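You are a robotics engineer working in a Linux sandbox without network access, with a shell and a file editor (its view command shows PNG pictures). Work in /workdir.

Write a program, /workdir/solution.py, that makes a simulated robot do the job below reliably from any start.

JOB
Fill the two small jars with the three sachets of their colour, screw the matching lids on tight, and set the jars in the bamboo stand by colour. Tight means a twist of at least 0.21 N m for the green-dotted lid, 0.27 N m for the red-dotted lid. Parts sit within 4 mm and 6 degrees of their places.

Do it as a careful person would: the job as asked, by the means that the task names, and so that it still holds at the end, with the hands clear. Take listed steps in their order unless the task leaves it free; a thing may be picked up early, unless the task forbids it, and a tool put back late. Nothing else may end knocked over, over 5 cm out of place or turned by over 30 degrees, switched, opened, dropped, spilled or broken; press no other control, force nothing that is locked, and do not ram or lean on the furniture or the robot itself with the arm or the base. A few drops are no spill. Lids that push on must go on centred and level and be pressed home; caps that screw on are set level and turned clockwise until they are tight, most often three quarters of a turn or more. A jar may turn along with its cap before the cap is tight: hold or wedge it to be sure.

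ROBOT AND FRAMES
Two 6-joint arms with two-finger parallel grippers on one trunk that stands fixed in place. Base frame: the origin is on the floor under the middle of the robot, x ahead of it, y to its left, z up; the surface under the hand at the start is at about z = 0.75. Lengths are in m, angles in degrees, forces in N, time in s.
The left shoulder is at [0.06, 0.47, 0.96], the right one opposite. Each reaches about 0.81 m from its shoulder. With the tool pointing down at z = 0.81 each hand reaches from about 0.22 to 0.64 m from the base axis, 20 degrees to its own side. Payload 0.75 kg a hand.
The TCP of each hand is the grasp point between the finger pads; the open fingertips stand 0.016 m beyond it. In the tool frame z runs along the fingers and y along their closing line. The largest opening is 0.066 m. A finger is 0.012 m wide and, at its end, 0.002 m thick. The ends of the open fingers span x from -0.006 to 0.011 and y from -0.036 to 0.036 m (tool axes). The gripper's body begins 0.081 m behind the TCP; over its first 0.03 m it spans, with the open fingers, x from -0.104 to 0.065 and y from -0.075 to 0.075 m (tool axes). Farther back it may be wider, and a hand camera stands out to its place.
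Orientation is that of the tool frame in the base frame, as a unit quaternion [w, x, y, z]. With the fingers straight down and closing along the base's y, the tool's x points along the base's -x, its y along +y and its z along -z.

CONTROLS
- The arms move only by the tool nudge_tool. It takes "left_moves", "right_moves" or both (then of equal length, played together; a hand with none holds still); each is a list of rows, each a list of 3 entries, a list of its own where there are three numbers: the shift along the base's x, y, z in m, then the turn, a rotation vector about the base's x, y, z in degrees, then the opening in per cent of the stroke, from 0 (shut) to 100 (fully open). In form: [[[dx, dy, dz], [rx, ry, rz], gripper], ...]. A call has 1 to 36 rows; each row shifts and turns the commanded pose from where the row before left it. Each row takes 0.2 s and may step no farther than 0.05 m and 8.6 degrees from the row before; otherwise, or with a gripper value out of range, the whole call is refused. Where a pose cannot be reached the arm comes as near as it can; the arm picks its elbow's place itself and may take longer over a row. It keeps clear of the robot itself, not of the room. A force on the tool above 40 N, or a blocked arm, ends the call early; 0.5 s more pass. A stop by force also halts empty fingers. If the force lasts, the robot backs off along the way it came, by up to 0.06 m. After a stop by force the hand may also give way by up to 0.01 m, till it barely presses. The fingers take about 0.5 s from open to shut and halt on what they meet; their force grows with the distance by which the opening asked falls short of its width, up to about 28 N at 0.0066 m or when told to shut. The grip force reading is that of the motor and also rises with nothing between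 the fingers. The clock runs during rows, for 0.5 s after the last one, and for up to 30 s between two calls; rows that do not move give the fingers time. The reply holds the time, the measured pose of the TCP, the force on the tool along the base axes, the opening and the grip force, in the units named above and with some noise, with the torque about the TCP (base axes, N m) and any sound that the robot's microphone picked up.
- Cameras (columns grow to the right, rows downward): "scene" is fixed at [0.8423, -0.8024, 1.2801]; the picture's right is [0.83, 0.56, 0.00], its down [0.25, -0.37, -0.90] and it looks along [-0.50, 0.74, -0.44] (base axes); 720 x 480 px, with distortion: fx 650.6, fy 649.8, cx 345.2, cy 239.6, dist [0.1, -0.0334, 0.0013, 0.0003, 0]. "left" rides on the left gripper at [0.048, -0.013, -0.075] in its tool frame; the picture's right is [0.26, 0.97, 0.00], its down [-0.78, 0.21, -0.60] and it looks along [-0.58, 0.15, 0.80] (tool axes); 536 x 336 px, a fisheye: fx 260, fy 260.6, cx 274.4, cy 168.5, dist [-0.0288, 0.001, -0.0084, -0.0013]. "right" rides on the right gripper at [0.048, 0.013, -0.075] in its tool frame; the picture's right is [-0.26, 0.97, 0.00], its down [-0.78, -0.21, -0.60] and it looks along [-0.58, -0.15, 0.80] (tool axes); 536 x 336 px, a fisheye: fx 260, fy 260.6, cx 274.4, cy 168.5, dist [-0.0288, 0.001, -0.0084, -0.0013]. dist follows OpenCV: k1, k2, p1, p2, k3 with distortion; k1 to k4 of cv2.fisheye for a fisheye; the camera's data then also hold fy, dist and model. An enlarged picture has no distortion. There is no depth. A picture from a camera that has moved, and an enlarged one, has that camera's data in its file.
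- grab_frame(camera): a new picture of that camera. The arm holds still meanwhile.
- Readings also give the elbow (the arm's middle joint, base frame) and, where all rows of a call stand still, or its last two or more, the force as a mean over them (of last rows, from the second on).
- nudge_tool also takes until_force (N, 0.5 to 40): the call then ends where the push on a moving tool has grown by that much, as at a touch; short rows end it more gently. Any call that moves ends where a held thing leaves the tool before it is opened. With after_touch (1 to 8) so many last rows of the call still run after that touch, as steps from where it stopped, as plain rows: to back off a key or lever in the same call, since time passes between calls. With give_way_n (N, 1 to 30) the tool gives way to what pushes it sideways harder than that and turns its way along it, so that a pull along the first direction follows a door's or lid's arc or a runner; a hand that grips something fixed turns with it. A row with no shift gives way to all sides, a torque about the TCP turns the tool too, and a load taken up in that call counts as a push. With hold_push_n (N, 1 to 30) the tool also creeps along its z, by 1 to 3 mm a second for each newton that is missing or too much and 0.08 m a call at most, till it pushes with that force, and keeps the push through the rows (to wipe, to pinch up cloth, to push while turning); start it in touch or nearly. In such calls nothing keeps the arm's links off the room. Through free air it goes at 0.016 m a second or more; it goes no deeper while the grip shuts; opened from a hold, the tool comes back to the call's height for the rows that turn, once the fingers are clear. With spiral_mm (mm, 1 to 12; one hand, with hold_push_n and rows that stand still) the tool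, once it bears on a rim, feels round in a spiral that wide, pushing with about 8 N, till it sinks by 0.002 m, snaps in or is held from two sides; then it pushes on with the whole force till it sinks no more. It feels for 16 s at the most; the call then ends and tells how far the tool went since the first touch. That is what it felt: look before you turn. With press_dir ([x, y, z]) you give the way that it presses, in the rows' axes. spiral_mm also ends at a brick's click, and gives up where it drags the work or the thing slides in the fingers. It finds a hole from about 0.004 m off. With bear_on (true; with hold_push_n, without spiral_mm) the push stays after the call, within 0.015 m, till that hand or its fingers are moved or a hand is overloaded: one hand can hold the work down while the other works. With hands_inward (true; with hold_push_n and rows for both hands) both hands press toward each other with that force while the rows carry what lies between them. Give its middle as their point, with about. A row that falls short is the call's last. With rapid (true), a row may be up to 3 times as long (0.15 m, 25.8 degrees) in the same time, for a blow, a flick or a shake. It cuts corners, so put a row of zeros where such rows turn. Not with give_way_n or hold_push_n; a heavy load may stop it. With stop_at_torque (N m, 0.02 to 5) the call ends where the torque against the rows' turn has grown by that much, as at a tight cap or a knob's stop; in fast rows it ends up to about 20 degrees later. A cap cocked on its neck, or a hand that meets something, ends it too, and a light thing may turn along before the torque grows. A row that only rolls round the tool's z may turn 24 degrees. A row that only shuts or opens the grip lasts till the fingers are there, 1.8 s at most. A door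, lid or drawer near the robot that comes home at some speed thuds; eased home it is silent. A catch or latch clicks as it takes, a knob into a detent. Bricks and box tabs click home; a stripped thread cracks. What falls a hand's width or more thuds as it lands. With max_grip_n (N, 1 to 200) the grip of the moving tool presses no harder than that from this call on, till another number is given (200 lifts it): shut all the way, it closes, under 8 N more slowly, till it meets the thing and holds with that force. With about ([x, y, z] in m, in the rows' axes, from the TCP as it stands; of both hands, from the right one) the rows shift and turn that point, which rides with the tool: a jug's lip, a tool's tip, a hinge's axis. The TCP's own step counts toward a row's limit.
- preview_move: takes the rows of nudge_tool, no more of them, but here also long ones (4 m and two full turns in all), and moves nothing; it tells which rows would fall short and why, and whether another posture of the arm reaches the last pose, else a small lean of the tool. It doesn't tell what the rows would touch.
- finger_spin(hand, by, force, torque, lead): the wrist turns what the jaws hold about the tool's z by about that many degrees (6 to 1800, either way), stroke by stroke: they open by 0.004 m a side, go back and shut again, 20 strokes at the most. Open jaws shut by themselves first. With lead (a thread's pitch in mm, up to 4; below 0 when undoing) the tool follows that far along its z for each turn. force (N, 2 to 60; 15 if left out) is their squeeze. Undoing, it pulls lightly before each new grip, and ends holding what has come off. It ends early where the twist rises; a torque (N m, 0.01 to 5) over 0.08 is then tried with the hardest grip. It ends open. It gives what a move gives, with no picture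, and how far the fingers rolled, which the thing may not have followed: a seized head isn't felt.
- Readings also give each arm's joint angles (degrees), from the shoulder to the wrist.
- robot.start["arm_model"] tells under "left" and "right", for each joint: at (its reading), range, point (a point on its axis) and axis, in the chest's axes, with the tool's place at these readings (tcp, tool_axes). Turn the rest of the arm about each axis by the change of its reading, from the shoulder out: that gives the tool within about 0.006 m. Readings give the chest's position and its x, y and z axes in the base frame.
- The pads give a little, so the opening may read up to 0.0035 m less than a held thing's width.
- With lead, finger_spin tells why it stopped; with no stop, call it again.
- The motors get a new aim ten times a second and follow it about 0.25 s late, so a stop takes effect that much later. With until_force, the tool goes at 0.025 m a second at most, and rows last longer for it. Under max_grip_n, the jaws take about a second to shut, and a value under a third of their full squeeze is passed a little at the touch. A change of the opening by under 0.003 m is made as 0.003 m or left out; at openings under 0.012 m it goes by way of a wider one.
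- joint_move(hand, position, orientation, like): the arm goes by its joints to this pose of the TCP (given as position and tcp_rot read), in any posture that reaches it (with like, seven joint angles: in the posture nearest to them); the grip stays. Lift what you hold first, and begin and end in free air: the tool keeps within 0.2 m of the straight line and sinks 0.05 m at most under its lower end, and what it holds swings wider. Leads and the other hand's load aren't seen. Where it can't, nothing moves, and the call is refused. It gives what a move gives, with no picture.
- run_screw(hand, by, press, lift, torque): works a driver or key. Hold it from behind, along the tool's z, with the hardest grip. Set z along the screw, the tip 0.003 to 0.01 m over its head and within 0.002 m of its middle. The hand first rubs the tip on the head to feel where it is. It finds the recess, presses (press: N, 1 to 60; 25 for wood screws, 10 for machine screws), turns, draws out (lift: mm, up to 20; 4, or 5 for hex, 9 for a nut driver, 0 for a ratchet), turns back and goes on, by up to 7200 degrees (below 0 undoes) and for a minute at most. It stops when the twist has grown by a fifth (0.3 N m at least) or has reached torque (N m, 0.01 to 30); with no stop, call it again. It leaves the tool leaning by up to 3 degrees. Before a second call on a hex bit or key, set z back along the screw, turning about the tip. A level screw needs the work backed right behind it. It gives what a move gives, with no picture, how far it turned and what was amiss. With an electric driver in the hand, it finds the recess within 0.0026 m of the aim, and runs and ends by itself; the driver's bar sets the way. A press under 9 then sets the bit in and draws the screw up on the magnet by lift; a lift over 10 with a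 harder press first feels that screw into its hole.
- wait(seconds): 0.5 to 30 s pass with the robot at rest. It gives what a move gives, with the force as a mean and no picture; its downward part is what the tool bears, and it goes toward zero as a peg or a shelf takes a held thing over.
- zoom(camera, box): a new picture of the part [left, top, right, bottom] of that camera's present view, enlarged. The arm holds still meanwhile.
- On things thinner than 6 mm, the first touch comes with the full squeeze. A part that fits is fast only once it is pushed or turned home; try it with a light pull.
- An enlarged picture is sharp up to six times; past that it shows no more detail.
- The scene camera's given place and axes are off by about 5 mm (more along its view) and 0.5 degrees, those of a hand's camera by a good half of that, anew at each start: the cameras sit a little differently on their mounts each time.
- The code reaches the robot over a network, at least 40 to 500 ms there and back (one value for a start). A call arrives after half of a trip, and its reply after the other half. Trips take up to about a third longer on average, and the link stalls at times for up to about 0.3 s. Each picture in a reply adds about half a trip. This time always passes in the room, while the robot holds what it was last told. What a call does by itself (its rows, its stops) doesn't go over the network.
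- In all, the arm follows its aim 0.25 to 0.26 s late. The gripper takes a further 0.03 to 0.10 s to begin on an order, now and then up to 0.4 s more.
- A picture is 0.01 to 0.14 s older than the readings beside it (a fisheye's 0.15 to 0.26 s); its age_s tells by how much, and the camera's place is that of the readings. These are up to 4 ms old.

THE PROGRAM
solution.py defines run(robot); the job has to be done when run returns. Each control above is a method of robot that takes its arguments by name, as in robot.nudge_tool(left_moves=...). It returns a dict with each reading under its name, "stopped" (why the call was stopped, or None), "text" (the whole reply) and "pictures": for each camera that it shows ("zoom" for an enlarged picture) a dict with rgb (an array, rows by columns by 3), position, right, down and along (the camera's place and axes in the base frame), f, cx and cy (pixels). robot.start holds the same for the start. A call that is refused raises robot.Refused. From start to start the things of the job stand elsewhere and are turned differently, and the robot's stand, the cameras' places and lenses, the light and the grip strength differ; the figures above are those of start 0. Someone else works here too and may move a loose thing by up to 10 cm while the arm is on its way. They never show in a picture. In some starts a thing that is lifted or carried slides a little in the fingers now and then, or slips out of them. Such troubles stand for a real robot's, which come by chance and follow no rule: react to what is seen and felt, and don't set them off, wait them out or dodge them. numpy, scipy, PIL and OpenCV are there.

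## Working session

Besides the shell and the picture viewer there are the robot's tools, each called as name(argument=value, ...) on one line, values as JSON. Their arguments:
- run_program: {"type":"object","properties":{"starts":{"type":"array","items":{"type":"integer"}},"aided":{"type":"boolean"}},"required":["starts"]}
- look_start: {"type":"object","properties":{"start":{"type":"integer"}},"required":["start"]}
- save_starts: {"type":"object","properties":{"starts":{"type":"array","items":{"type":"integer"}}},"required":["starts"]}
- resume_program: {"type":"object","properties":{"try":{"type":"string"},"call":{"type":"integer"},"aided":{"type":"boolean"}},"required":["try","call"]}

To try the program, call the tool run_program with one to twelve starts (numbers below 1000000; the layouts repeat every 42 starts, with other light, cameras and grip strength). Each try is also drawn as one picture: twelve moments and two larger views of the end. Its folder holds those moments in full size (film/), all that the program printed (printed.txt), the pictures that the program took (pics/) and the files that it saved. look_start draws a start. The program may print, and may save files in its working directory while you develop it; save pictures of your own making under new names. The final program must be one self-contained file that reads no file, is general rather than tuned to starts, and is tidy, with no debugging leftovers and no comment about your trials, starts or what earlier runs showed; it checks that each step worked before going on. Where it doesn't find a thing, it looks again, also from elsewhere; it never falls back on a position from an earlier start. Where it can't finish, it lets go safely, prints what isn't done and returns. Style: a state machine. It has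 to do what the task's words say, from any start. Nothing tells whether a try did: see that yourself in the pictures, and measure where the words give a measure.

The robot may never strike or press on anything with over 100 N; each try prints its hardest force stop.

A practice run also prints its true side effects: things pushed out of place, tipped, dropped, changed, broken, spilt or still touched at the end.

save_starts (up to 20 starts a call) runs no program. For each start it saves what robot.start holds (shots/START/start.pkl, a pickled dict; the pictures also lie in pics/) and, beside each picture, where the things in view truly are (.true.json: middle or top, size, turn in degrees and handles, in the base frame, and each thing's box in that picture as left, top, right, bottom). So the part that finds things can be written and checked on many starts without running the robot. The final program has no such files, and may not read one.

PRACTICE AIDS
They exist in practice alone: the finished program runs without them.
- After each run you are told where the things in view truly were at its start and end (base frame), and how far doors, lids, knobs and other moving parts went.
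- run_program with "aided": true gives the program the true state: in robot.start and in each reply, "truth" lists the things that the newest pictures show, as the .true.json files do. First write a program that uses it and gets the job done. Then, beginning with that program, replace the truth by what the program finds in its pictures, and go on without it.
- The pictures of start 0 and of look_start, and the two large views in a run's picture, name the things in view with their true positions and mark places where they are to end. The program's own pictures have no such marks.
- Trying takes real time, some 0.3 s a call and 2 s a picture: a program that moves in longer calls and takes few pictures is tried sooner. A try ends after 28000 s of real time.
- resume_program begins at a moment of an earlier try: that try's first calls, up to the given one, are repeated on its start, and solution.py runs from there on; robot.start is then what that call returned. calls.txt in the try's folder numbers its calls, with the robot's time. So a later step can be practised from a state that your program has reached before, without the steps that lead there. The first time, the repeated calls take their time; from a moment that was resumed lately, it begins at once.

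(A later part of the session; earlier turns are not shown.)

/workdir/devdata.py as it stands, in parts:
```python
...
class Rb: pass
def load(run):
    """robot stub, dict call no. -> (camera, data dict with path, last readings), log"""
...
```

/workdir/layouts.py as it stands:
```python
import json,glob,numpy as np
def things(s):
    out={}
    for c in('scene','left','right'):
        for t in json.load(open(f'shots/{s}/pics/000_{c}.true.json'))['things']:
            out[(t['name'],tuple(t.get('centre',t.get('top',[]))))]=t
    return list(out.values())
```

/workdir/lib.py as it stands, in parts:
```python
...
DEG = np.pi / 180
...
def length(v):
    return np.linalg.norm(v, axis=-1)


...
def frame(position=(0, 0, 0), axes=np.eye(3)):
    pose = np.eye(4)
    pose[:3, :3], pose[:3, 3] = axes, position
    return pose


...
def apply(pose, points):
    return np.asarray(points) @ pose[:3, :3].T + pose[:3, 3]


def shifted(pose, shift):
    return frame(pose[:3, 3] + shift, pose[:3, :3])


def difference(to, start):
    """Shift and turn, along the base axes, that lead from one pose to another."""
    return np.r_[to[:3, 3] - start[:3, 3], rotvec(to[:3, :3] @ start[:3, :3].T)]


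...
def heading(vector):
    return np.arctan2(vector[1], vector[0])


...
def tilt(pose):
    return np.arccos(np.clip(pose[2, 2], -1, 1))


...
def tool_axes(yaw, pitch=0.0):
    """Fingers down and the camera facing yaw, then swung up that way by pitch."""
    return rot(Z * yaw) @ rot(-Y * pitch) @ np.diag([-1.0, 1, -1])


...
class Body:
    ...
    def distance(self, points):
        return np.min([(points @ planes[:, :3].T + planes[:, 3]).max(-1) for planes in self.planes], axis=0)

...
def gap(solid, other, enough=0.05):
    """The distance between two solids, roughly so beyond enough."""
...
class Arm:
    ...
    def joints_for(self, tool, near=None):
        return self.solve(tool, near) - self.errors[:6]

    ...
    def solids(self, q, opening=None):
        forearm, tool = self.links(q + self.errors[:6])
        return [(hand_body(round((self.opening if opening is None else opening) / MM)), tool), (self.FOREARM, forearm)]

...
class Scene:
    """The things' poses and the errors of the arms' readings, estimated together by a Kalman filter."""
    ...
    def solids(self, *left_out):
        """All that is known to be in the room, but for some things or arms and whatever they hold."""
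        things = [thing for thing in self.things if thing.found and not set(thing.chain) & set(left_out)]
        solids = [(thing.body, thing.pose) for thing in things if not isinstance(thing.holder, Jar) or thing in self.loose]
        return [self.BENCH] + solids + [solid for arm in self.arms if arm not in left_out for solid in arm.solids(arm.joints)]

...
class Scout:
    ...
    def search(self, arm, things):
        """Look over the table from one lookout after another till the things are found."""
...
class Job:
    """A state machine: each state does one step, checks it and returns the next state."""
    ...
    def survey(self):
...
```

View /workdir/start0/pics/000_scene.png

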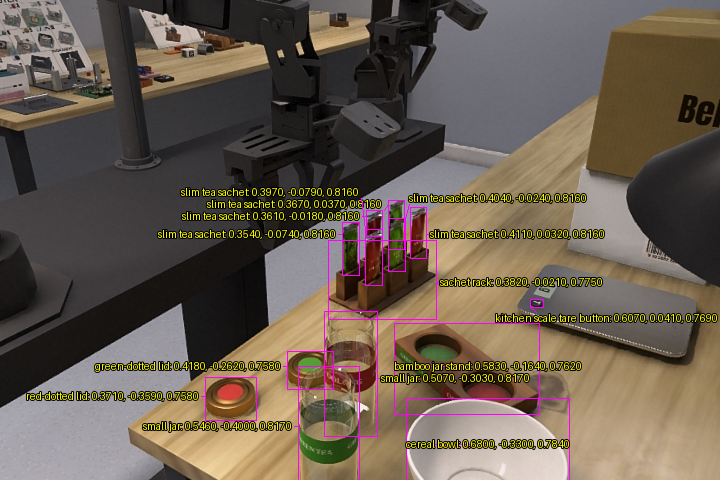

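```bash
cd /workdir && cat fake.py allfake.sh; ls runs | tail -25; cat an53.py an51.py
```

```text
"""Kinematic dry run of the job against the true layouts: logic, planning time and clearances."""
import lib, sys, time, pickle
from lib import *
from layouts import things
np.set_printoptions(suppress=True,linewidth=220,precision=1)
def pz(p): return '%s y%.0f' % (np.round(p[:3, 3] * 1000 - [0, 0, 750]), heading(p[:3, 0]) / DEG)
class Rb:
    class Refused(Exception): pass
def world(s):
    T=things(s); d={t['name']:t for t in T}; b=d.get('kitchen scale tare button')
    btn=np.array(b['centre'][:2]) if b else np.array(d['kitchen scale']['centre'][:2])-[0.083,0.06]
    clutter={'box':(Body(block((0.215,0.28,0.37))),on_table(btn+[0.084,0.372],-2*DEG)),'scale':(Body(block((0.22,0.17,0.02))),on_table(btn+[0.083,0.06],3*DEG)),
             'bowl':(Body(cylinder(0.075,0.068)),on_table(btn+[0.073,-0.37]))}
    return T,d,btn,clutter
def dry(s,verbose=False,swap=False,hook=None):
    T,d,btn,clutter=world(s); r=Rb(); r.start=pickle.load(open(f'shots/{s}/start.pkl','rb')); job=Job(r); sc=job.scene
    jars=[t for t in T if t['name']=='small jar']; jars.sort(key=lambda t:t['centre'][1],reverse=swap)
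    true={sc.stand:d['bamboo jar stand'],sc.rack:d['sachet rack'],sc.lids['green']:d['green-dotted lid'],sc.lids['red']:d['red-dotted lid'],sc.jars['green']:jars[0],sc.jars['red']:jars[1]}
    worst={}; state=['']; rows=[0]; twisted=[0]; trace=[]
    for arm in sc.arms:
        arm.reading=dict(arm.reading)
        def follow(path,touching=False,arm=arm):
            rows[0]+=len(path)+6
            for q in path:
                so=arm.solids(q); so+=[(t.body,so[0][1]@t.held) for t in sc.held_by(arm)]
                for n,c in clutter.items():
                    g=min(gap(x,c) for x in so)
                    if g<worst.get(n,(1,))[0]: worst[n]=(g,state[0],arm.side)+((pz(so[0][1]),np.round(q/DEG),pz(arm.pose),pz(arm.tool_at(path[-1]))) if verbose else ())
                if not path: continue
                m=min((q-arm.LOW).min(),(arm.HIGH-q).min())
                if m<0: print('   LIMIT',state[0],arm.side,q/DEG); break
            if path: arm.joints=path[-1]
        def send(poses,arm=arm,**k):
            q=arm.solve(poses[-1],arm.joints); dq=q[5]-arm.joints[5]; arm.joints=np.r_[arm.joints[:5],q[5]]; twisted[0]+=max(dq,0); rows[0]+=3
            arm.reading['right_wrist_torque']=[0,0,0.09+max(0,twisted[0]/DEG-350)*0.02]
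        def set_grip(w,force=200,arm=arm):
            arm.reading[arm.side+'_opening']=min(w,0.066) if w else 0.006 if force<10 else 0.058; rows[0]+=5; arm.grip=w/0.00066
        arm.follow,arm.send,arm.set_grip=follow,send,set_grip; arm.look=lambda arm=arm: None
    def sight(arm,th,reach=0):
        sh=sc.shown(arm,th)[1] if th not in sc.sachets else 1
        if sh<0.25 and verbose: print('      not shown',arm.side,th.name,round(sh,2))
        return sh>=0.25
    job.sticks_out=lambda lo,hi: lo>0.135
    sc.sight=sight; sc.sight_fingertips=lambda arm: True
    def search(arm,ths):
        for lookout in list(job.plan.lookouts(arm))[:2]:
            if all(t.found for t in ths) and arm is job.left: return
            job.scout.travel(arm,lookout)
            for t in ths: sc.put_down(t,on_table(true[t]['centre'],true[t]['yaw']*DEG))
    job.scout.search=search
    def colours(arm):
        for i,x in enumerate(sc.sachets): x.colour='green' if i in(0,3,4) else 'red'
    job.scout.read_colours=colours
    def table(scene,views):
        t=TM.__new__(TM); cells=grid(*t.LINES,[TABLE+MM]); bare=(cells[:,0]>btn[0]+EDGE[0])&(cells[:,1]>btn[1]+EDGE[1])
        for body,pose in list(clutter.values())+[(x.body,x.pose) for x in sc.loose[:0]]: bare&=body.distance(apply(inverse(pose),cells))>0.01
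        sh=[len(l) for l in t.LINES]; m=lambda x:t._depths(x.astype(np.uint8).reshape(sh)); ins=lambda n:clutter[n][0].distance(apply(inverse(clutter[n][1]),cells+Z*0.01))<0.002
        t.room,t.low,t.tall=m(bare),m(ins('bowl')|ins('box')),m(ins('box')); return t
    lib.TableMap=table
    st=job.survey; slow=0; t0=time.process_time()
    for n in range(70):
        state[0]=st.__name__; t=time.process_time()
        if st.__name__=='set_lid': twisted[0]=0
        if hook: hook(job,st)
        try: nx=st()
        except Trouble as e: print(s,'TROUBLE',st.__name__,e); break
        dt=time.process_time()-t; slow=max(slow,dt)
        if st.__name__ in('take_jar','put_jar','steady_jar','stand_jar'): trace.append(st.__name__[:3]+job.jar.colour[0].upper())
        if verbose: print(st.__name__,job.jar and job.jar.name,'%.1fs'%dt,job.jar and pz(job.jar.pose),'L',np.round(job.left.joints/DEG),'R',np.round(job.right.joints/DEG))
        st=nx
        if st is None: job.finish(); break
    print(s,'done' if not job.unplaced() else 'FAIL',' '.join(trace),'cpu %.0f slowest %.1f sim %.0f'%(time.process_time()-t0,slow,rows[0]*0.2),{k:(round(v[0]*1000),)+v[1:] for k,v in worst.items() if v[0]<0.012},flush=True)
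    return job
EDGE=(-0.305,-0.495); TM=TableMap
if __name__=='__main__':
    for s in sys.argv[2:]: dry(int(s),'v' in sys.argv[1],'s' in sys.argv[1])
export OMP_NUM_THREADS=1; python3 fake.py $1 $(seq 0 2 38) > tmp/f0.txt 2>&1 & python3 fake.py $1 $(seq 1 2 39) > tmp/f1.txt 2>&1; wait
cat tmp/f0.txt tmp/f1.txt | sort -n | sed 's/tak. put. //; s/tak. put. //; s/tak. put. sta/S/g; s/tak\(.\) put./mv\1/g' | cut -c1-170
019_start3
019_start4
019_start5
019_start6
019_start7
019_start8
019_start9
020_start0
020_start11
020_start13
020_start14
020_start4
020_start5
020_start7
020_start9
021_start0
021_start11
021_start13
021_start14
021_start15
021_start16
021_start18
021_start19
021_start5
021_start7
from devdata import *
import sys
r,pics,log=load('runs/'+sys.argv[1])
for i in range(int(sys.argv[2]),int(sys.argv[3])+1):
    n,k,rep=log[i-1]
    if n!='nudge_tool': continue
    side='right' if 'right_moves' in k else 'left'; rows=np.array([x[0] for x in k[side+'_moves']])
    print(i,side,len(rows),'rows t',rep['time_s'],'pos',np.array(rep[side+'_position'])*1000,'open',rep[side+'_opening'],'grip',rep[side+'_grasp_force'],'peak z',np.cumsum(rows[:,2]).max().round(3),'vmax',(length(rows).max()/0.2).round(2),rep['stopped'],rep.get('heard'))
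# things that jumped while no hand was near; sounds
import sys,glob,pickle,numpy as np
for run in sorted(sum((glob.glob('runs/%s_*'%a) for a in sys.argv[1:]),[])):
    log=pickle.load(open(run+'/log.pkl','rb')); st=pickle.load(open(run+'/start.pkl','rb'))
    def things(r):
        T=r.get('truth'); T=T.get('things',T) if isinstance(T,dict) else T
        return [t for t in T or [] if 'centre' in t and 'slim' not in t['name']]
    known={}; out=[]; touched=[]
    for t in things(st): known.setdefault(t['name'],[]).append(np.array(t['centre']))
    for i,(n,k,r) in enumerate(log):
        for s in ('left','right'):
            if s+'_position' in r and r[s+'_grasp_force']>3: touched.append(np.array(r[s+'_position']))
        for key in r:
            if 'sound' in key or 'hear' in key: out.append('#%d %s %s'%(i+1,key,r[key]))
        for t in things(r):
            c=np.array(t['centre']); L=known.setdefault(t['name'],[])
            if L and min(np.linalg.norm(c-p) for p in L)>0.008:
                if not touched or min(np.linalg.norm(c-p) for p in touched)>0.06: out.append('#%d %s %s'%(i+1,t['name'],c))
            L.append(c)
    print(run[5:],out[:6])
```

```bash
cd /workdir && for r in 020_start4 021_start15 021_start18; do echo == $r; grep -nE "^#|^[a-z_]+: " runs/$r/out.txt | grep -B7 -m1 -E "slipped|slid" | cut -c1-110; done; echo; for d in runs/02[01]_*; do echo -n "$d: "; awk '/stand_jar/{f=1;n=0} f&&/touch r/{n++; if(n==1) printf "%s | ", $0} /choose_step/{if(f) printf "n=%d; ", n; f=0}' $d/out.txt | sed 's/  */ /g; s/\[ /[/g; s/touch r//g; s/F \[[^]]*\]//g'; echo; done | cut -c1-170
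```

```text
== 020_start4
229:#350 choose_step green jar t 645 open 65.9 65.9
230:#350 steady_jar green jar t 645 open 65.9 65.9
235:#367 pick_lid green jar t 683 open 56.5 65.9
241:#376 set_lid green jar t 698 open 56.5 58.6
247:#389 screw_lid green jar t 723 open 56.5 58.6
255:#434 choose_step green jar t 786 open 65.9 65.9
256:#434 take_jar red jar t 786 open 65.9 65.9
264:take_jar: the red jar has slid in the fingers
== 021_start15
179:#285 pick_lid red jar t 490 open 57.2 66.0
185:#297 set_lid red jar t 508 open 57.0 57.9
191:#306 screw_lid red jar t 525 open 57.0 57.9
199:#358 choose_step red jar t 589 open 66.0 66.0
200:#358 take_jar red jar t 589 open 66.0 66.0
206:#374 choose_step red jar t 634 open 66.0 57.2
207:#374 put_jar red jar t 634 open 66.0 57.2
211:put_jar: the red jar has slipped out
== 021_start18

runs/020_start0: 
runs/020_start11: 
runs/020_start13: 
runs/020_start14:  #577  [0.2 0.1 0.2] [-0.1 0.1 -0.1]  | n=3; #616  [0.1 0.3 0.3] [-0.3 0. 0.1]  | n=3; 
runs/020_start4:  #492  [0.3 0.2 -0.9] [-0.1 0.1 0. ]  | n=3; #529  [0.6 -0.5 -0.8] [-0.2 0.2 -0.3]  | n=3; 
runs/020_start5: 
runs/020_start7: 
runs/020_start9:  #497  [-0.7 -0.2 1. ] [0.3 -0. 0. ]  | n=3; #542  [-0.1 -1. -2.8] [-0.2 0.1 0. ]  | n=3; 
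runs/021_start0: 
runs/021_start11:  #484  [0.5 0.9 -0.2] [0. 0.1 0.1]  | n=3; #513  [-0.1 -0.1 -0.5] [-0.1 0.3 0. ]  | n=3; 
runs/021_start13:  #508  [-0.8 -0.1 1.9] [0.2 -0. 0.1]  | n=3; #545  [0.7 -0.5 2.2] [0.1 0.1 -0.3]  | n=3; 
runs/021_start14:  #538  [0. 0.6 -1.8] [0. 0.3 0.2]  | n=3; #570  [-0.5 0.7 0.2] [0. 0.1 0.1]  | n=3; 
runs/021_start15:  #534  [2.6 0.6 5.6] [0.5 -0.5 -0.1]  | n=5; 
runs/021_start16:  #468  [0. 1.5 2.9] [0.1 -0.1 0.1]  | n=3; #501  [-0.3 0.4 -0. ] [-0.1 0.1 0.2]  | n=3; 
runs/021_start18: 
runs/021_start19:  #480  [0.2 0.2 -0.2] [0. 0. 0.1]  | n=3; #513  [0.6 -0.6 -2.7] [-0.3 0.4 -0.3]  | n=3; 
runs/021_start5:  #473  [0.8 -0.4 -0.7] [-0.1 0.1 -0. ]  | n=3; #505  [0.5 -0.3 -0.4] [-0.1 0. 0.1]  | n=3; 
runs/021_start7:  #501  [0.2 0.1 -0. ] [0. 0.4 0.1]  | n=3; #532  [2.1 2.2 7.2] [0.8 -0.4 -0. ]  | n=5; 
```

```bash
cd /workdir && grep -m1 -B6 -A3 "robot's body" runs/021_start15/out.txt | cut -c1-330; grep -h "out of reach\|robot's body" runs/0*/out.txt | sort | uniq -c | cut -c1-300
```

```text
    #540 sight r red jar OK cov 0.72 odd 1.6 saw [ 1.   0.3 -0.9] now [580.3 -25.5   6.4] y40 t0.1 ERR [ 4.2 -4.4  1.4] tilt 0/0.1
#540 choose_step red jar t 905 open 66.0 66.0
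#540 take_jar green jar t 905 open 66.0 66.0
    #544 sight r stand OK cov 0.87 odd 5.7 saw [ 0.8  1.  -1.6] now [538.   -4.    0.3] y-27 t0.1 ERR [ 5.  -4.   0.3] tilt 0/0.1
    #547 sight r green jar OK cov 0.73 odd 1.5 saw [0.2 0.2 1.1] now [302.4 -42.9  -0.1] y75 t0.0 ERR [ 4.4 -0.9 -0.1] tilt 0/0.0
    #548 settle r 1 calls [1.7 4.  3.3] [ 0.4 -0.5 -0.1] q [ 49.  38. 137. -32. -81.   3.]
take_jar: the right arm was stopped: row 1 (row 1: the arm would meet the robot's body; short by 0.006 m and 1.0 degrees)
      TRUE bamboo jar stand [533.   0.  12.] -27.0 0
      TRUE small jar [298. -42.  67.] 92.0 0
      TRUE slim tea sachet [305. -31.  65.] 147.0 88
      1 keep 0.3 -0.05 -40 wrist [0.15 0.08 0.02] 0.84 row 14, 15, 16, 17, 18, 19, 20, 21 (row 14: the arm would meet the robot's body; short by 
      1 keep 0.3 -0.05 -55 wrist [0.19 0.11 0.02] 0.83 row 16, 17, 18, 19, 20, 21 (row 16: the arm would meet the robot's body; short by 0.007 m 
      1 keep 0.33 -0.18 -40 wrist [ 0.18 -0.05  0.02] 0.84 row 14, 15, 16, 17, 18, 19, 20, 21 (row 14: the arm would meet the robot's body; short by 
      1 left hand would fall short: row 14, 15, 16, 17, 18, 19, 20, 21 (row 14: the arm would meet the robot's body; short by 0.003 m and 0.0 degrees; no clear posture reaches the last pose from here; it does with the tool turned by [6.0, 9.0, -11.0] degrees about the base axes)
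      1 take_jar: the right arm was stopped: row 1 (row 1: the arm would meet the robot's body; short by 0.005 m and 0.0 degrees)
      1 take_jar: the right arm was stopped: row 1 (row 1: the arm would meet the robot's body; short by 0.006 m and 1.0 degrees)
      1 take_jar: the right arm was stopped: row 2 (row 2: the arm would meet the robot's body; short by 0.007 m and 1.0 degrees)
      1 take_jar: the right arm was stopped: row 35 (row 35: the arm would meet the robot's body; short by 0.008 m and 0.0 degrees)
```

```bash
cd /workdir && grep -nE "^#|^[a-z_]+: " runs/021_start18/out.txt | cut -c1-110 | tail -42 | head -30; for d in runs/019_*; do grep -E "^#|^[a-z_]+: " $d/out.txt | grep -B2 -m1 -E "jar has sli" | cut -c1-110 | sed "s|^|$d |"; done
```

```text
60:insert_sachet: the sachet isn't seen over the jar
73:#93 recover green jar t 160 open 6.0 56.7
75:#94 find_again green jar t 160 open 6.0 56.7
91:#100 recover green jar t 183 open 6.0 66.0
92:#100 find_again green jar t 183 open 6.0 66.0
99:#112 choose_step green jar t 205 open 6.0 66.0
100:#112 take_jar green jar t 205 open 6.0 66.0
106:#123 choose_step green jar t 231 open 6.0 56.7
107:#123 present_jar green jar t 231 open 6.0 56.7
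109:#125 pick_sachet green jar t 240 open 6.0 56.7
110:#125 insert_sachet green jar t 240 open 6.0 56.7
115:insert_sachet: the sachet isn't seen over the jar
128:#132 recover green jar t 249 open 6.0 56.7
130:#133 find_again green jar t 249 open 6.0 56.7
146:#140 recover green jar t 274 open 6.0 66.0
147:#140 find_again green jar t 274 open 6.0 66.0
154:#152 choose_step green jar t 297 open 6.0 66.0
155:#152 take_jar green jar t 297 open 6.0 66.0
161:#163 choose_step green jar t 322 open 6.0 56.7
162:#163 present_jar green jar t 322 open 6.0 56.7
164:#165 pick_sachet green jar t 331 open 6.0 56.4
165:#165 insert_sachet green jar t 331 open 6.0 56.4
170:insert_sachet: the sachet isn't seen over the jar
183:#172 recover green jar t 340 open 6.0 56.4
185:#173 find_again green jar t 340 open 6.0 56.4
201:#179 recover green jar t 363 open 6.0 66.0
202:#179 find_again green jar t 363 open 6.0 66.0
209:#191 choose_step green jar t 386 open 6.0 66.0
210:#191 take_jar green jar t 386 open 6.0 66.0
216:#204 choose_step green jar t 414 open 6.0 56.7
```

```bash
cd /workdir && grep -E "^#|^[a-z_]+: " runs/021_start18/out.txt | cut -c1-110 | tail -14; grep -E "^#|^[a-z_]+: " runs/020_start4/out.txt | grep -A12 "has slid" | cut -c1-100; grep -lE "slid|slipped" runs/019*/out.txt; grep -c . /dev/null; for r in 020_start4:264 021_start15:211; do sed -n "$((${r#*:}-4)),$((${r#*:}+3))p" runs/${r%:*}/out.txt | sed 's/  */ /g' | cut -c1-150; done
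```

```text
#191 take_jar green jar t 386 open 6.0 66.0
#204 choose_step green jar t 414 open 6.0 56.7
#204 present_jar green jar t 414 open 6.0 56.7
present_jar: the right arm was stopped: stopped in row 10 (right hand): the held thing left the tool; the comm
#206 recover green jar t 418 open 6.0 0.0
#208 find_again green jar t 424 open 6.0 23.9
find_again: the green jar isn't found
#232 recover green jar t 463 open 6.0 23.9
#232 find_again green jar t 463 open 6.0 23.9
find_again: the green jar isn't found
#256 recover green jar t 498 open 6.0 23.9
#256 find_again green jar t 498 open 6.0 23.9
find_again: the green jar isn't found
#279 finish green jar t 533 open 6.0 23.9
take_jar: the red jar has slid in the fingers
#453 recover red jar t 828 open 65.9 56.7
#469 choose_step red jar t 853 open 65.9 65.9
#469 take_jar red jar t 853 open 65.9 65.9
#483 choose_step red jar t 881 open 65.9 56.5
#483 put_jar red jar t 881 open 65.9 56.5
#484 stand_jar red jar t 881 open 65.9 56.5
#496 choose_step red jar t 904 open 65.9 65.9
#496 take_jar green jar t 904 open 65.9 65.9
#512 choose_step green jar t 943 open 65.9 56.5
#512 put_jar green jar t 943 open 65.9 56.5
#514 stand_jar green jar t 945 open 65.9 56.5
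#533 choose_step green jar t 978 open 65.9 65.9
0
 #448 settle r 6 calls [-0.3 -0.1 -0.9] [-0.1 0.1 -0.1] q [ 26. 39. 136. 1. -80. 3.]
 #450 touch r [ 0.3 -0.5 -0.2] [ 0.1 0. -0.1] F [0.2, 1.6, 0.3]
 #451 sight r red jar NO cov 0.31 odd -1.0 saw [ -0.8 0.6 -12.7] now [ 481.5 -269.4 25.3] y26 t0.0 ERR [-1.5 -3.4 25.3] tilt 0/0.0
 #452 sight r red jar OK cov 0.76 odd 2.0 saw [ -1.1 -0.2 -24.6] now [ 480.5 -269.5 0.7] y26 t0.2 ERR [-2.3 -3.5 0.7] tilt 0/0.2
take_jar: the red jar has slid in the fingers
 TRUE bamboo jar stand [397. -88. 12.] 28.0 0
 TRUE small jar [287. -40. 67.] -44.0 0
 TRUE slim tea sachet [292. -31. 65.] -32.0 95
#374 put_jar red jar t 634 open 66.0 57.2
 #376 sight r red jar OK cov 0.61 odd 0.2 saw [ 0.6 -0.2 -0.2] now [315.8 -84.3 21.9] y71 t0.3 ERR [ 5. -1.6 -0.1] tilt 0/0.3
 #378 sight r red jar NO cov 0.00 odd -1.0 saw [10. 4.7 1.7] now [ 506.5 -186.7 49.2] y26 t4.1 ERR [ 9.5 -1.4 47. ] tilt 5/4.1
 #379 sight r red jar NO cov 0.17 odd -1.0 saw [ 7.3 -9.8 -23.9] now [ 506.5 -186.7 49.2] y26 t4.1 ERR [ 9.5 -1.3 47. ] tilt 5/4.1
put_jar: the red jar has slipped out
 TRUE bamboo jar stand [533. 0. 12.] -27.0 0
 TRUE small jar [ 540. -277. 67.] 51.0 0
 TRUE slim tea sachet [ 553. -273. 65.] 107.0 88
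```

```bash
cd /workdir && cat > tmp/exp.py <<'EOF'
import re
def body(robot):
    job = Job(robot); out = []
    for arm in job.scene.arms:
        sg = np.sign(arm.shoulder[1])
        for pitch, z in ((84, .835), (84, .86), (55, .84), (30, .86), (0, .77), (0, .83)):
            for y in (0.0, 0.15, 0.3):
                for yaw in (0, 30, 50, 70, 90):
                    p0 = frame((0.38, sg * y, z), tool_axes(-sg * yaw * DEG, pitch * DEG))
                    d = difference(p0, arm.command)
                    rows = [[d[:3].round(4).tolist(), (d[3:] / DEG).round(1).tolist(), 100]] + [[[-0.006, 0, 0], [0, 0, 0], 100]] * 35
                    try: r = robot.preview_move(**{arm.side + '_moves': rows})
                    except robot.Refused as e: print('refused', e); continue
                    out.append((arm.side, p0, r['text']))
    pickle.dump(out, open('keep.pkl', 'wb'))
EOF
./build.sh src/dev.py tmp/exp.py; cat build.sh
```

```text
#!/bin/bash
cat src/[0-9]*.py "$@" > solution.py; cat src/[0-9]*.py > lib.py; python3 -m py_compile solution.py
```

run_program(starts=[0], aided=true)

```text
start 0: the program ran to its end; ended at 43 s after 180 calls; force stops 0; side effects: none; picture: runs/022_start0/film.png
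truly, at the start (base frame, m): bamboo jar stand middle [0.583, -0.164, 0.762], turned -24.0 degrees; small jar middle [0.546, -0.4, 0.817], turned -121.0 degrees; slim tea sachet middle [0.367, 0.037, 0.816], turned -97.0 degrees; slim tea sachet middle [0.354, -0.074, 0.816], turned -97.0 degrees; slim tea sachet middle [0.404, -0.024, 0.816], turned -97.0 degrees; small jar middle [0.507, -0.303, 0.817], turned 137.0 degrees; slim tea sachet middle [0.361, -0.018, 0.816], turned -97.0 degrees; slim tea sachet middle [0.411, 0.032, 0.816], turned -97.0 degrees; slim tea sachet middle [0.397, -0.079, 0.816], turned -97.0 degrees; green-dotted lid middle [0.418, -0.262, 0.758], turned -85.0 degrees; red-dotted lid middle [0.371, -0.359, 0.758], turned -94.0 degrees; sachet rack middle [0.382, -0.021, 0.775], turned -97.0 degrees; cereal bowl middle [0.68, -0.33, 0.784], turned -90.0 degrees; kitchen scale tare button middle [0.607, 0.041, 0.769], slid to -0.0 (shut 0.0, open 0.002)
truly, at the end (base frame, m): bamboo jar stand middle [0.583, -0.164, 0.762], turned -24.0 degrees; small jar middle [0.546, -0.4, 0.817], turned -121.0 degrees; slim tea sachet middle [0.367, 0.037, 0.816], turned -97.0 degrees; slim tea sachet middle [0.354, -0.074, 0.816], turned -97.0 degrees; slim tea sachet middle [0.404, -0.024, 0.816], turned -97.0 degrees; small jar middle [0.507, -0.303, 0.817], turned 137.0 degrees; slim tea sachet middle [0.361, -0.018, 0.816], turned -97.0 degrees; slim tea sachet middle [0.411, 0.032, 0.816], turned -97.0 degrees; slim tea sachet middle [0.397, -0.079, 0.816], turned -97.0 degrees; green-dotted lid middle [0.418, -0.262, 0.758], turned -85.0 degrees; red-dotted lid middle [0.371, -0.359, 0.758], turned -94.0 degrees; sachet rack middle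 [0.382, -0.021, 0.775], turned -97.0 degrees; cereal bowl middle [0.68, -0.33, 0.784], turned -90.0 degrees; kitchen scale tare button middle [0.607, 0.041, 0.769], slid to -0.0 (shut 0.0, open 0.002)
truly, parts that move: kitchen scale tare button slides from 0 (shut) to 2 (open) mm: -0 at the start, -0 to -0 on the way, -0 at the end
```

```bash
cd /workdir && cat > an60.py <<'EOF'
from devdata import *
import re
r=Rb(); r.start=pickle.load(open('runs/022_start0/start.pkl','rb')); sc=Scene(r)
out=pickle.load(open('runs/022_start0/keep.pkl','rb'))
print(out[0][2][:300]); rows=[]
for side,p0,t in out:
    m=re.search(r"row (\d+): ([^;]*);",t)
    if not m or 'body' not in m.group(2): continue
    n=int(m.group(1))
    if n<2: continue
    arm=sc.arms[side=='right']; p=shifted(p0,-X*0.006*(n-1.5)); q=arm.joints_for(p); so=arm.solids(q,0.066)
    g=min(gap(s,sc.BENCH,1) for s in so); w=p[:3,3]-p[:3,2]*arm.hand
    pts=np.concatenate([apply(b,a.points) for a,b in so]); k=sc.BENCH[0].distance(pts).argmin()
    rows.append((g,side,round(180-tilt(p)/DEG),p[:3,3]*1000,round(heading(-p[:3,0]+p[:3,2])/DEG),w*1000,pts[k]*1000,np.round(q/DEG)))
rows.sort(key=lambda r:-r[0]); print(len(rows))
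for x in rows[:22]+rows[-6:]: print('%.0f'%(x[0]*1000),*x[1:])
EOF
python3 an60.py
```

```text
left hand would fall short: row 1, 2, 3, 4, 5, 6, 7, 8, 9, 10, 11, 12, 13, 14, 15, 16, 17, 18, 19, 20, 21, 22, 23, 24, 25, 26, 27, 28, 29, 30, 31, 32, 33, 34, 35, 36 (row 1: the arm would meet the robot's body; short by 0.005 m and 2.0 degrees; no clear posture reaches the last pose from here)
99
16 left 0 [221.   0. 830.] -90 [ 221.     0.  1029.7] [176.  -12.  841.5] [-71.  37.  79.   0.  63.  19.]
16 right 0 [ 221. -300.  830.] 90 [ 221.  -300.  1029.7] [ 176.  -288.   841.5] [ 47.  -3. 144.  -0.  39. -43.]
16 right 0 [221.  -0. 830.] 90 [ 221.    -0.  1029.7] [176.   12.  841.5] [ 71.  37.  79.  -0.  63. -19.]
16 right 0 [ 221. -150.  830.] 90 [ 221.  -150.  1029.7] [ 176.  -138.   841.5] [ 63.  16. 117.  -0.  47. -27.]
16 left 0 [221. 150. 830.] -90 [ 221.   150.  1029.7] [176.  138.  841.5] [-63.  16. 117.   0.  47.  27.]
16 left 0 [221. 300. 830.] -90 [ 221.   300.  1029.7] [176.  288.  841.5] [-47.  -3. 144.   0.  39.  43.]
16 right 84 [251.  -0. 835.] 90 [ 251.  -198.6  855.9] [176.  -94.7 842.4] [ 55.  42. 121. -37. -70.  10.]
16 left 84 [251.   0. 835.] -90 [251.  198.6 855.9] [176.   98.1 810.1] [-55.  42. 121.  37. -70. -10.]
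13 left 0 [221.   0. 830.] -70 [ 221.     0.  1029.7] [172.6   1.5 841.5] [-71.  37.  79.  -0.  63.  -1.]
13 right 0 [ 221. -300.  830.] 70 [ 221.  -300.  1029.7] [ 172.6 -301.5  841.5] [ 47.  -3. 144.  -0.  39. -23.]
13 right 0 [221.  -0. 830.] 70 [ 221.    -0.  1029.7] [172.6  -1.5 841.5] [71. 37. 79.  0. 63.  1.]
13 right 0 [ 221. -150.  830.] 70 [ 221.  -150.  1029.7] [ 172.6 -151.5  841.5] [ 63.  16. 117.  -0.  47.  -7.]
13 left 0 [221. 150. 830.] -70 [ 221.   150.  1029.7] [172.6 151.5 841.5] [-63.  16. 117.   0.  47.   7.]
13 left 0 [221. 300. 830.] -70 [ 221.   300.  1029.7] [172.6 301.5 841.5] [-47.  -3. 144.   0.  39.  23.]
12 left 84 [335.   0. 860.] 0 [136.4   0.  880.9] [169.7   0.  842.2] [-81.  51.  86. -87. -79.  43.]
12 right 84 [335.  -0. 860.] 0 [136.4  -0.  880.9] [169.7  -0.  842.2] [ 81.  51.  86.  87. -79. -43.]
12 right 0 [209.  -0. 830.] 30 [ 209.    -0.  1029.7] [170.9  30.  841.5] [72. 36. 81.  0. 63. 42.]
12 left 0 [185.   0. 830.] 0 [ 185.     0.  1029.7] [167.  -45.  841.5] [-75.  35.  83.  -0.  62. -75.]
12 right 0 [ 209. -150.  830.] 30 [ 209.  -150.  1029.7] [ 170.9 -120.   841.5] [ 65.  15. 118.   0.  47.  35.]
12 right 0 [ 185. -300.  830.] 0 [ 185.  -300.  1029.7] [ 167.  -345.   841.5] [ 54.  -7. 148.   0.  38.  54.]
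12 right 0 [ 209. -300.  830.] 30 [ 209.  -300.  1029.7] [ 170.9 -270.   841.5] [ 49.  -4. 145.   0.  39.  19.]
11 left 0 [209.   0. 830.] -30 [ 209.     0.  1029.7] [170.9 -30.  841.5] [-72.  36.  81.  -0.  63. -42.]
2 left 84 [209.   0. 860.] -90 [209.  198.6 880.9] [134.   71.3 832.3] [-61.  36. 128.  31. -70.  -8.]
-6 right 84 [ 377. -150.  835.] 0 [ 178.4 -150.   855.9] [ 144.6 -185.   824.2] [ 70.  43. 119.  72. -78. -18.]
-6 left 84 [377. 150. 835.] 0 [178.4 150.  855.9] [144.6 115.  824.2] [-70.  43. 119. -72. -78.  18.]
-7 left 84 [317.   0. 835.] -50 [189.3 152.2 855.9] [153.1 140.8 822.2] [-68.  43. 119. -19. -66.   6.]
-8 left 84 [353.   0. 835.] -30 [181.   99.3 855.9] [150.9  76.3 822.2] [-72.  46. 108. -47. -65.  19.]
-8 right 84 [353.  -0. 835.] 30 [181.  -99.3 855.9] [150.9 -76.3 822.2] [ 72.  46. 108.  47. -65. -19.]
```

```bash
cd /workdir && cat an57.py | head -60; cat replay.py
```

```text
import pickle,numpy as np
D=pickle.load(open('tmp/rack.pkl','rb'))
def ev(name,fn):
    c=[];i_=[];o_=[]
    for run,n,I,O,A in D:
        vi,vo=fn(I,A),fn(O,A); c.append(np.percentile(np.clip(vi,0,1)-np.clip(vo,0,1),20)); i_.append(np.percentile(vi,15)); o_.append(np.percentile(vo,85))
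    print('%-22s'%name,'contrast',np.percentile(c,[0,3,10,50]).round(2),'in',np.percentile(i_,[0,3,10,50]).round(2),'out',np.percentile(o_,[50,90,97,100]).round(2))
def old(L,A):
    r,g,b=A.T; t=(g-b>0.1)&(np.abs(r-g-0.12)<0.1)&(r>np.log(120)); return (L[:,0]-L[:,1]-np.median(np.append((r-g)[t],0.1))-0.04)/0.1
ev('old',old)
for k in (0.15,0.25,0.35,0.5):
  for off,w in ((0.03,0.08),(0.02,0.1)):
    def new(L,A):
        r,g,b=A.T; t=(g-b>0.1)&(np.abs(r-g-0.12)<0.1)&(r>np.log(120))&(r<np.log(255)); h=lambda X:X[:,0]-X[:,1]-k*(X[:,1]-X[:,2])
        return (h(L)-np.median(np.append(h(A)[t],0.1-k*.3))-off)/w
    ev('k %.2f %.2f %.2f'%(k,off,w),new)
from devdata import *
from layouts import things
def truth(s):
    T=things(s%42); o={}
    for t in T:
        for k,n in(('stand','stand'),('rack','rack'),('green-dotted','green-dotted lid'),('red-dotted','red-dotted lid')):
            if k in t['name']: o[n]=on_table(t['centre'],t['yaw']*DEG)
    o['jars']=[on_table(t['centre']) for t in T if t['name']=='small jar']; return o
def replay(run,verbose=False,ims=None,only=None):
    r,pics,log=load(run); sc=Scene(r); seen={e[0]:e for e in pickle.load(open(run+'/survey.pkl','rb'))['seen']}; odd=[]
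    for i in sorted(pics):
        if pics[i][1]['kind']!='zoom': continue
        a,p=pic(sc,pics[i])
        if i not in seen:
            s=Sighting(p,sc.fingertips[a],a.pose,lambda x:p.contains(p.pixels(x)),(30,10,4)); sc.absorb(a,sc.fingertips[a],s); continue
        _,side,name,before,saw,cam,ok=seen[i]; th=[t for t in sc.loose if t.name==name][0]
        guess=p.pose@inverse(cam)@saw
        if not th.found:
            if not ok: continue
            sc.put_down(th,guess)
        s=Sighting(p,th,p.match(th,guess if ok else th.pose,0.006 if ok else 0.02)[1],sc.view(a,p,th)); good=s.cover>th.least_cover and sc.absorb(a,th,s)
        odd.append((name,getattr(s,'oddness',-1),s.cover))
        if verbose: print(i,side,name,'%.2f %.1f'%(s.cover,getattr(s,'oddness',-1)),good,pz(th.pose),'raw',pz(s.pose))
        if ims is not None and name==only: ims.append((i,draw(p,th,th.pose,view=sc.view(a,p,th))))
    return sc,odd
def errors(sc,s):
    T=truth(s); out=''
    for th in sc.loose:
        if th.found:
            t=T.get(th.name); t=min(T['jars'],key=lambda j:apart(j,th.pose)) if t is None else t
            out+=' %s%s'%(th.name[:1]+th.name[-3],(th.pose[:2,3]-t[:2,3])*1000)+('' if th.is_round else '%.1f'%(wrap(heading(th.pose[:3,0])-heading(t[:3,0]),np.pi)/DEG))
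    return out
if __name__=='__main__':
    import sys
    for run in sys.argv[1:]:
        sc,odd=replay(run); print(run[-8:],errors(sc,int(run.split('start')[1])))
        print('     ',{n:np.round([o for m,o,c in odd if m==n],1).tolist() for n in('stand','rack')})
```

```bash
cd /workdir && cat > an61.py <<'EOF'
# heights of carried things in the logged runs (row weighted)
from devdata import *
import sys
H={}
for run in sorted(glob.glob('runs/%s_*'%sys.argv[1])):
    log=pickle.load(open(run+'/log.pkl','rb')); S=pickle.load(open(run+'/survey.pkl','rb'))['states']; last=None
    for i,(n,k,r) in enumerate(log):
        if n!='nudge_tool': continue
        side='right' if 'right_moves' in k else 'left'; name=[s[1] for s in S if s[0]<=i][-1]
        if last and last[side+'_grasp_force']>3 and r[side+'_grasp_force']>3 and name not in('screw_lid','steady_jar'):
            rows=np.array([x[0] for x in k[side+'_moves']]); z=last[side+'_position'][2]+np.cumsum(rows[:,2])-0.75
            kind='sachet' if side=='left' else 'lid' if 'lid' in name else 'jar'
            off={'sachet':0.11,'lid':0.02,'jar':0.085}[kind]
            H.setdefault(kind,[]).extend(zip(z-off,length(rows)))
        last=r
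for k,v in H.items():
    v=np.array(v); print(k,'rows',len(v),'metres %.1f'%v[:,1].sum(),'share of rows over 5,8,12,18 cm',[(v[:,0]>h).mean().round(2) for h in(.05,.08,.12,.18)],'by way',[((v[:,0]>h)@v[:,1]/v[:,1].sum()).round(2) for h in(.05,.08,.12,.18)])
EOF
python3 an61.py 021 | sed 's/np.float64//g'
```

```text
jar rows 3381 metres 38.6 share of rows over 5,8,12,18 cm [(0.34), (0.22), (0.15), (0.0)] by way [(0.57), (0.38), (0.26), (0.0)]
sachet rows 4953 metres 39.7 share of rows over 5,8,12,18 cm [(0.95), (0.8), (0.66), (0.11)] by way [(0.94), (0.82), (0.68), (0.12)]
lid rows 1721 metres 11.4 share of rows over 5,8,12,18 cm [(0.92), (0.88), (0.75), (0.23)] by way [(0.9), (0.84), (0.73), (0.31)]
```

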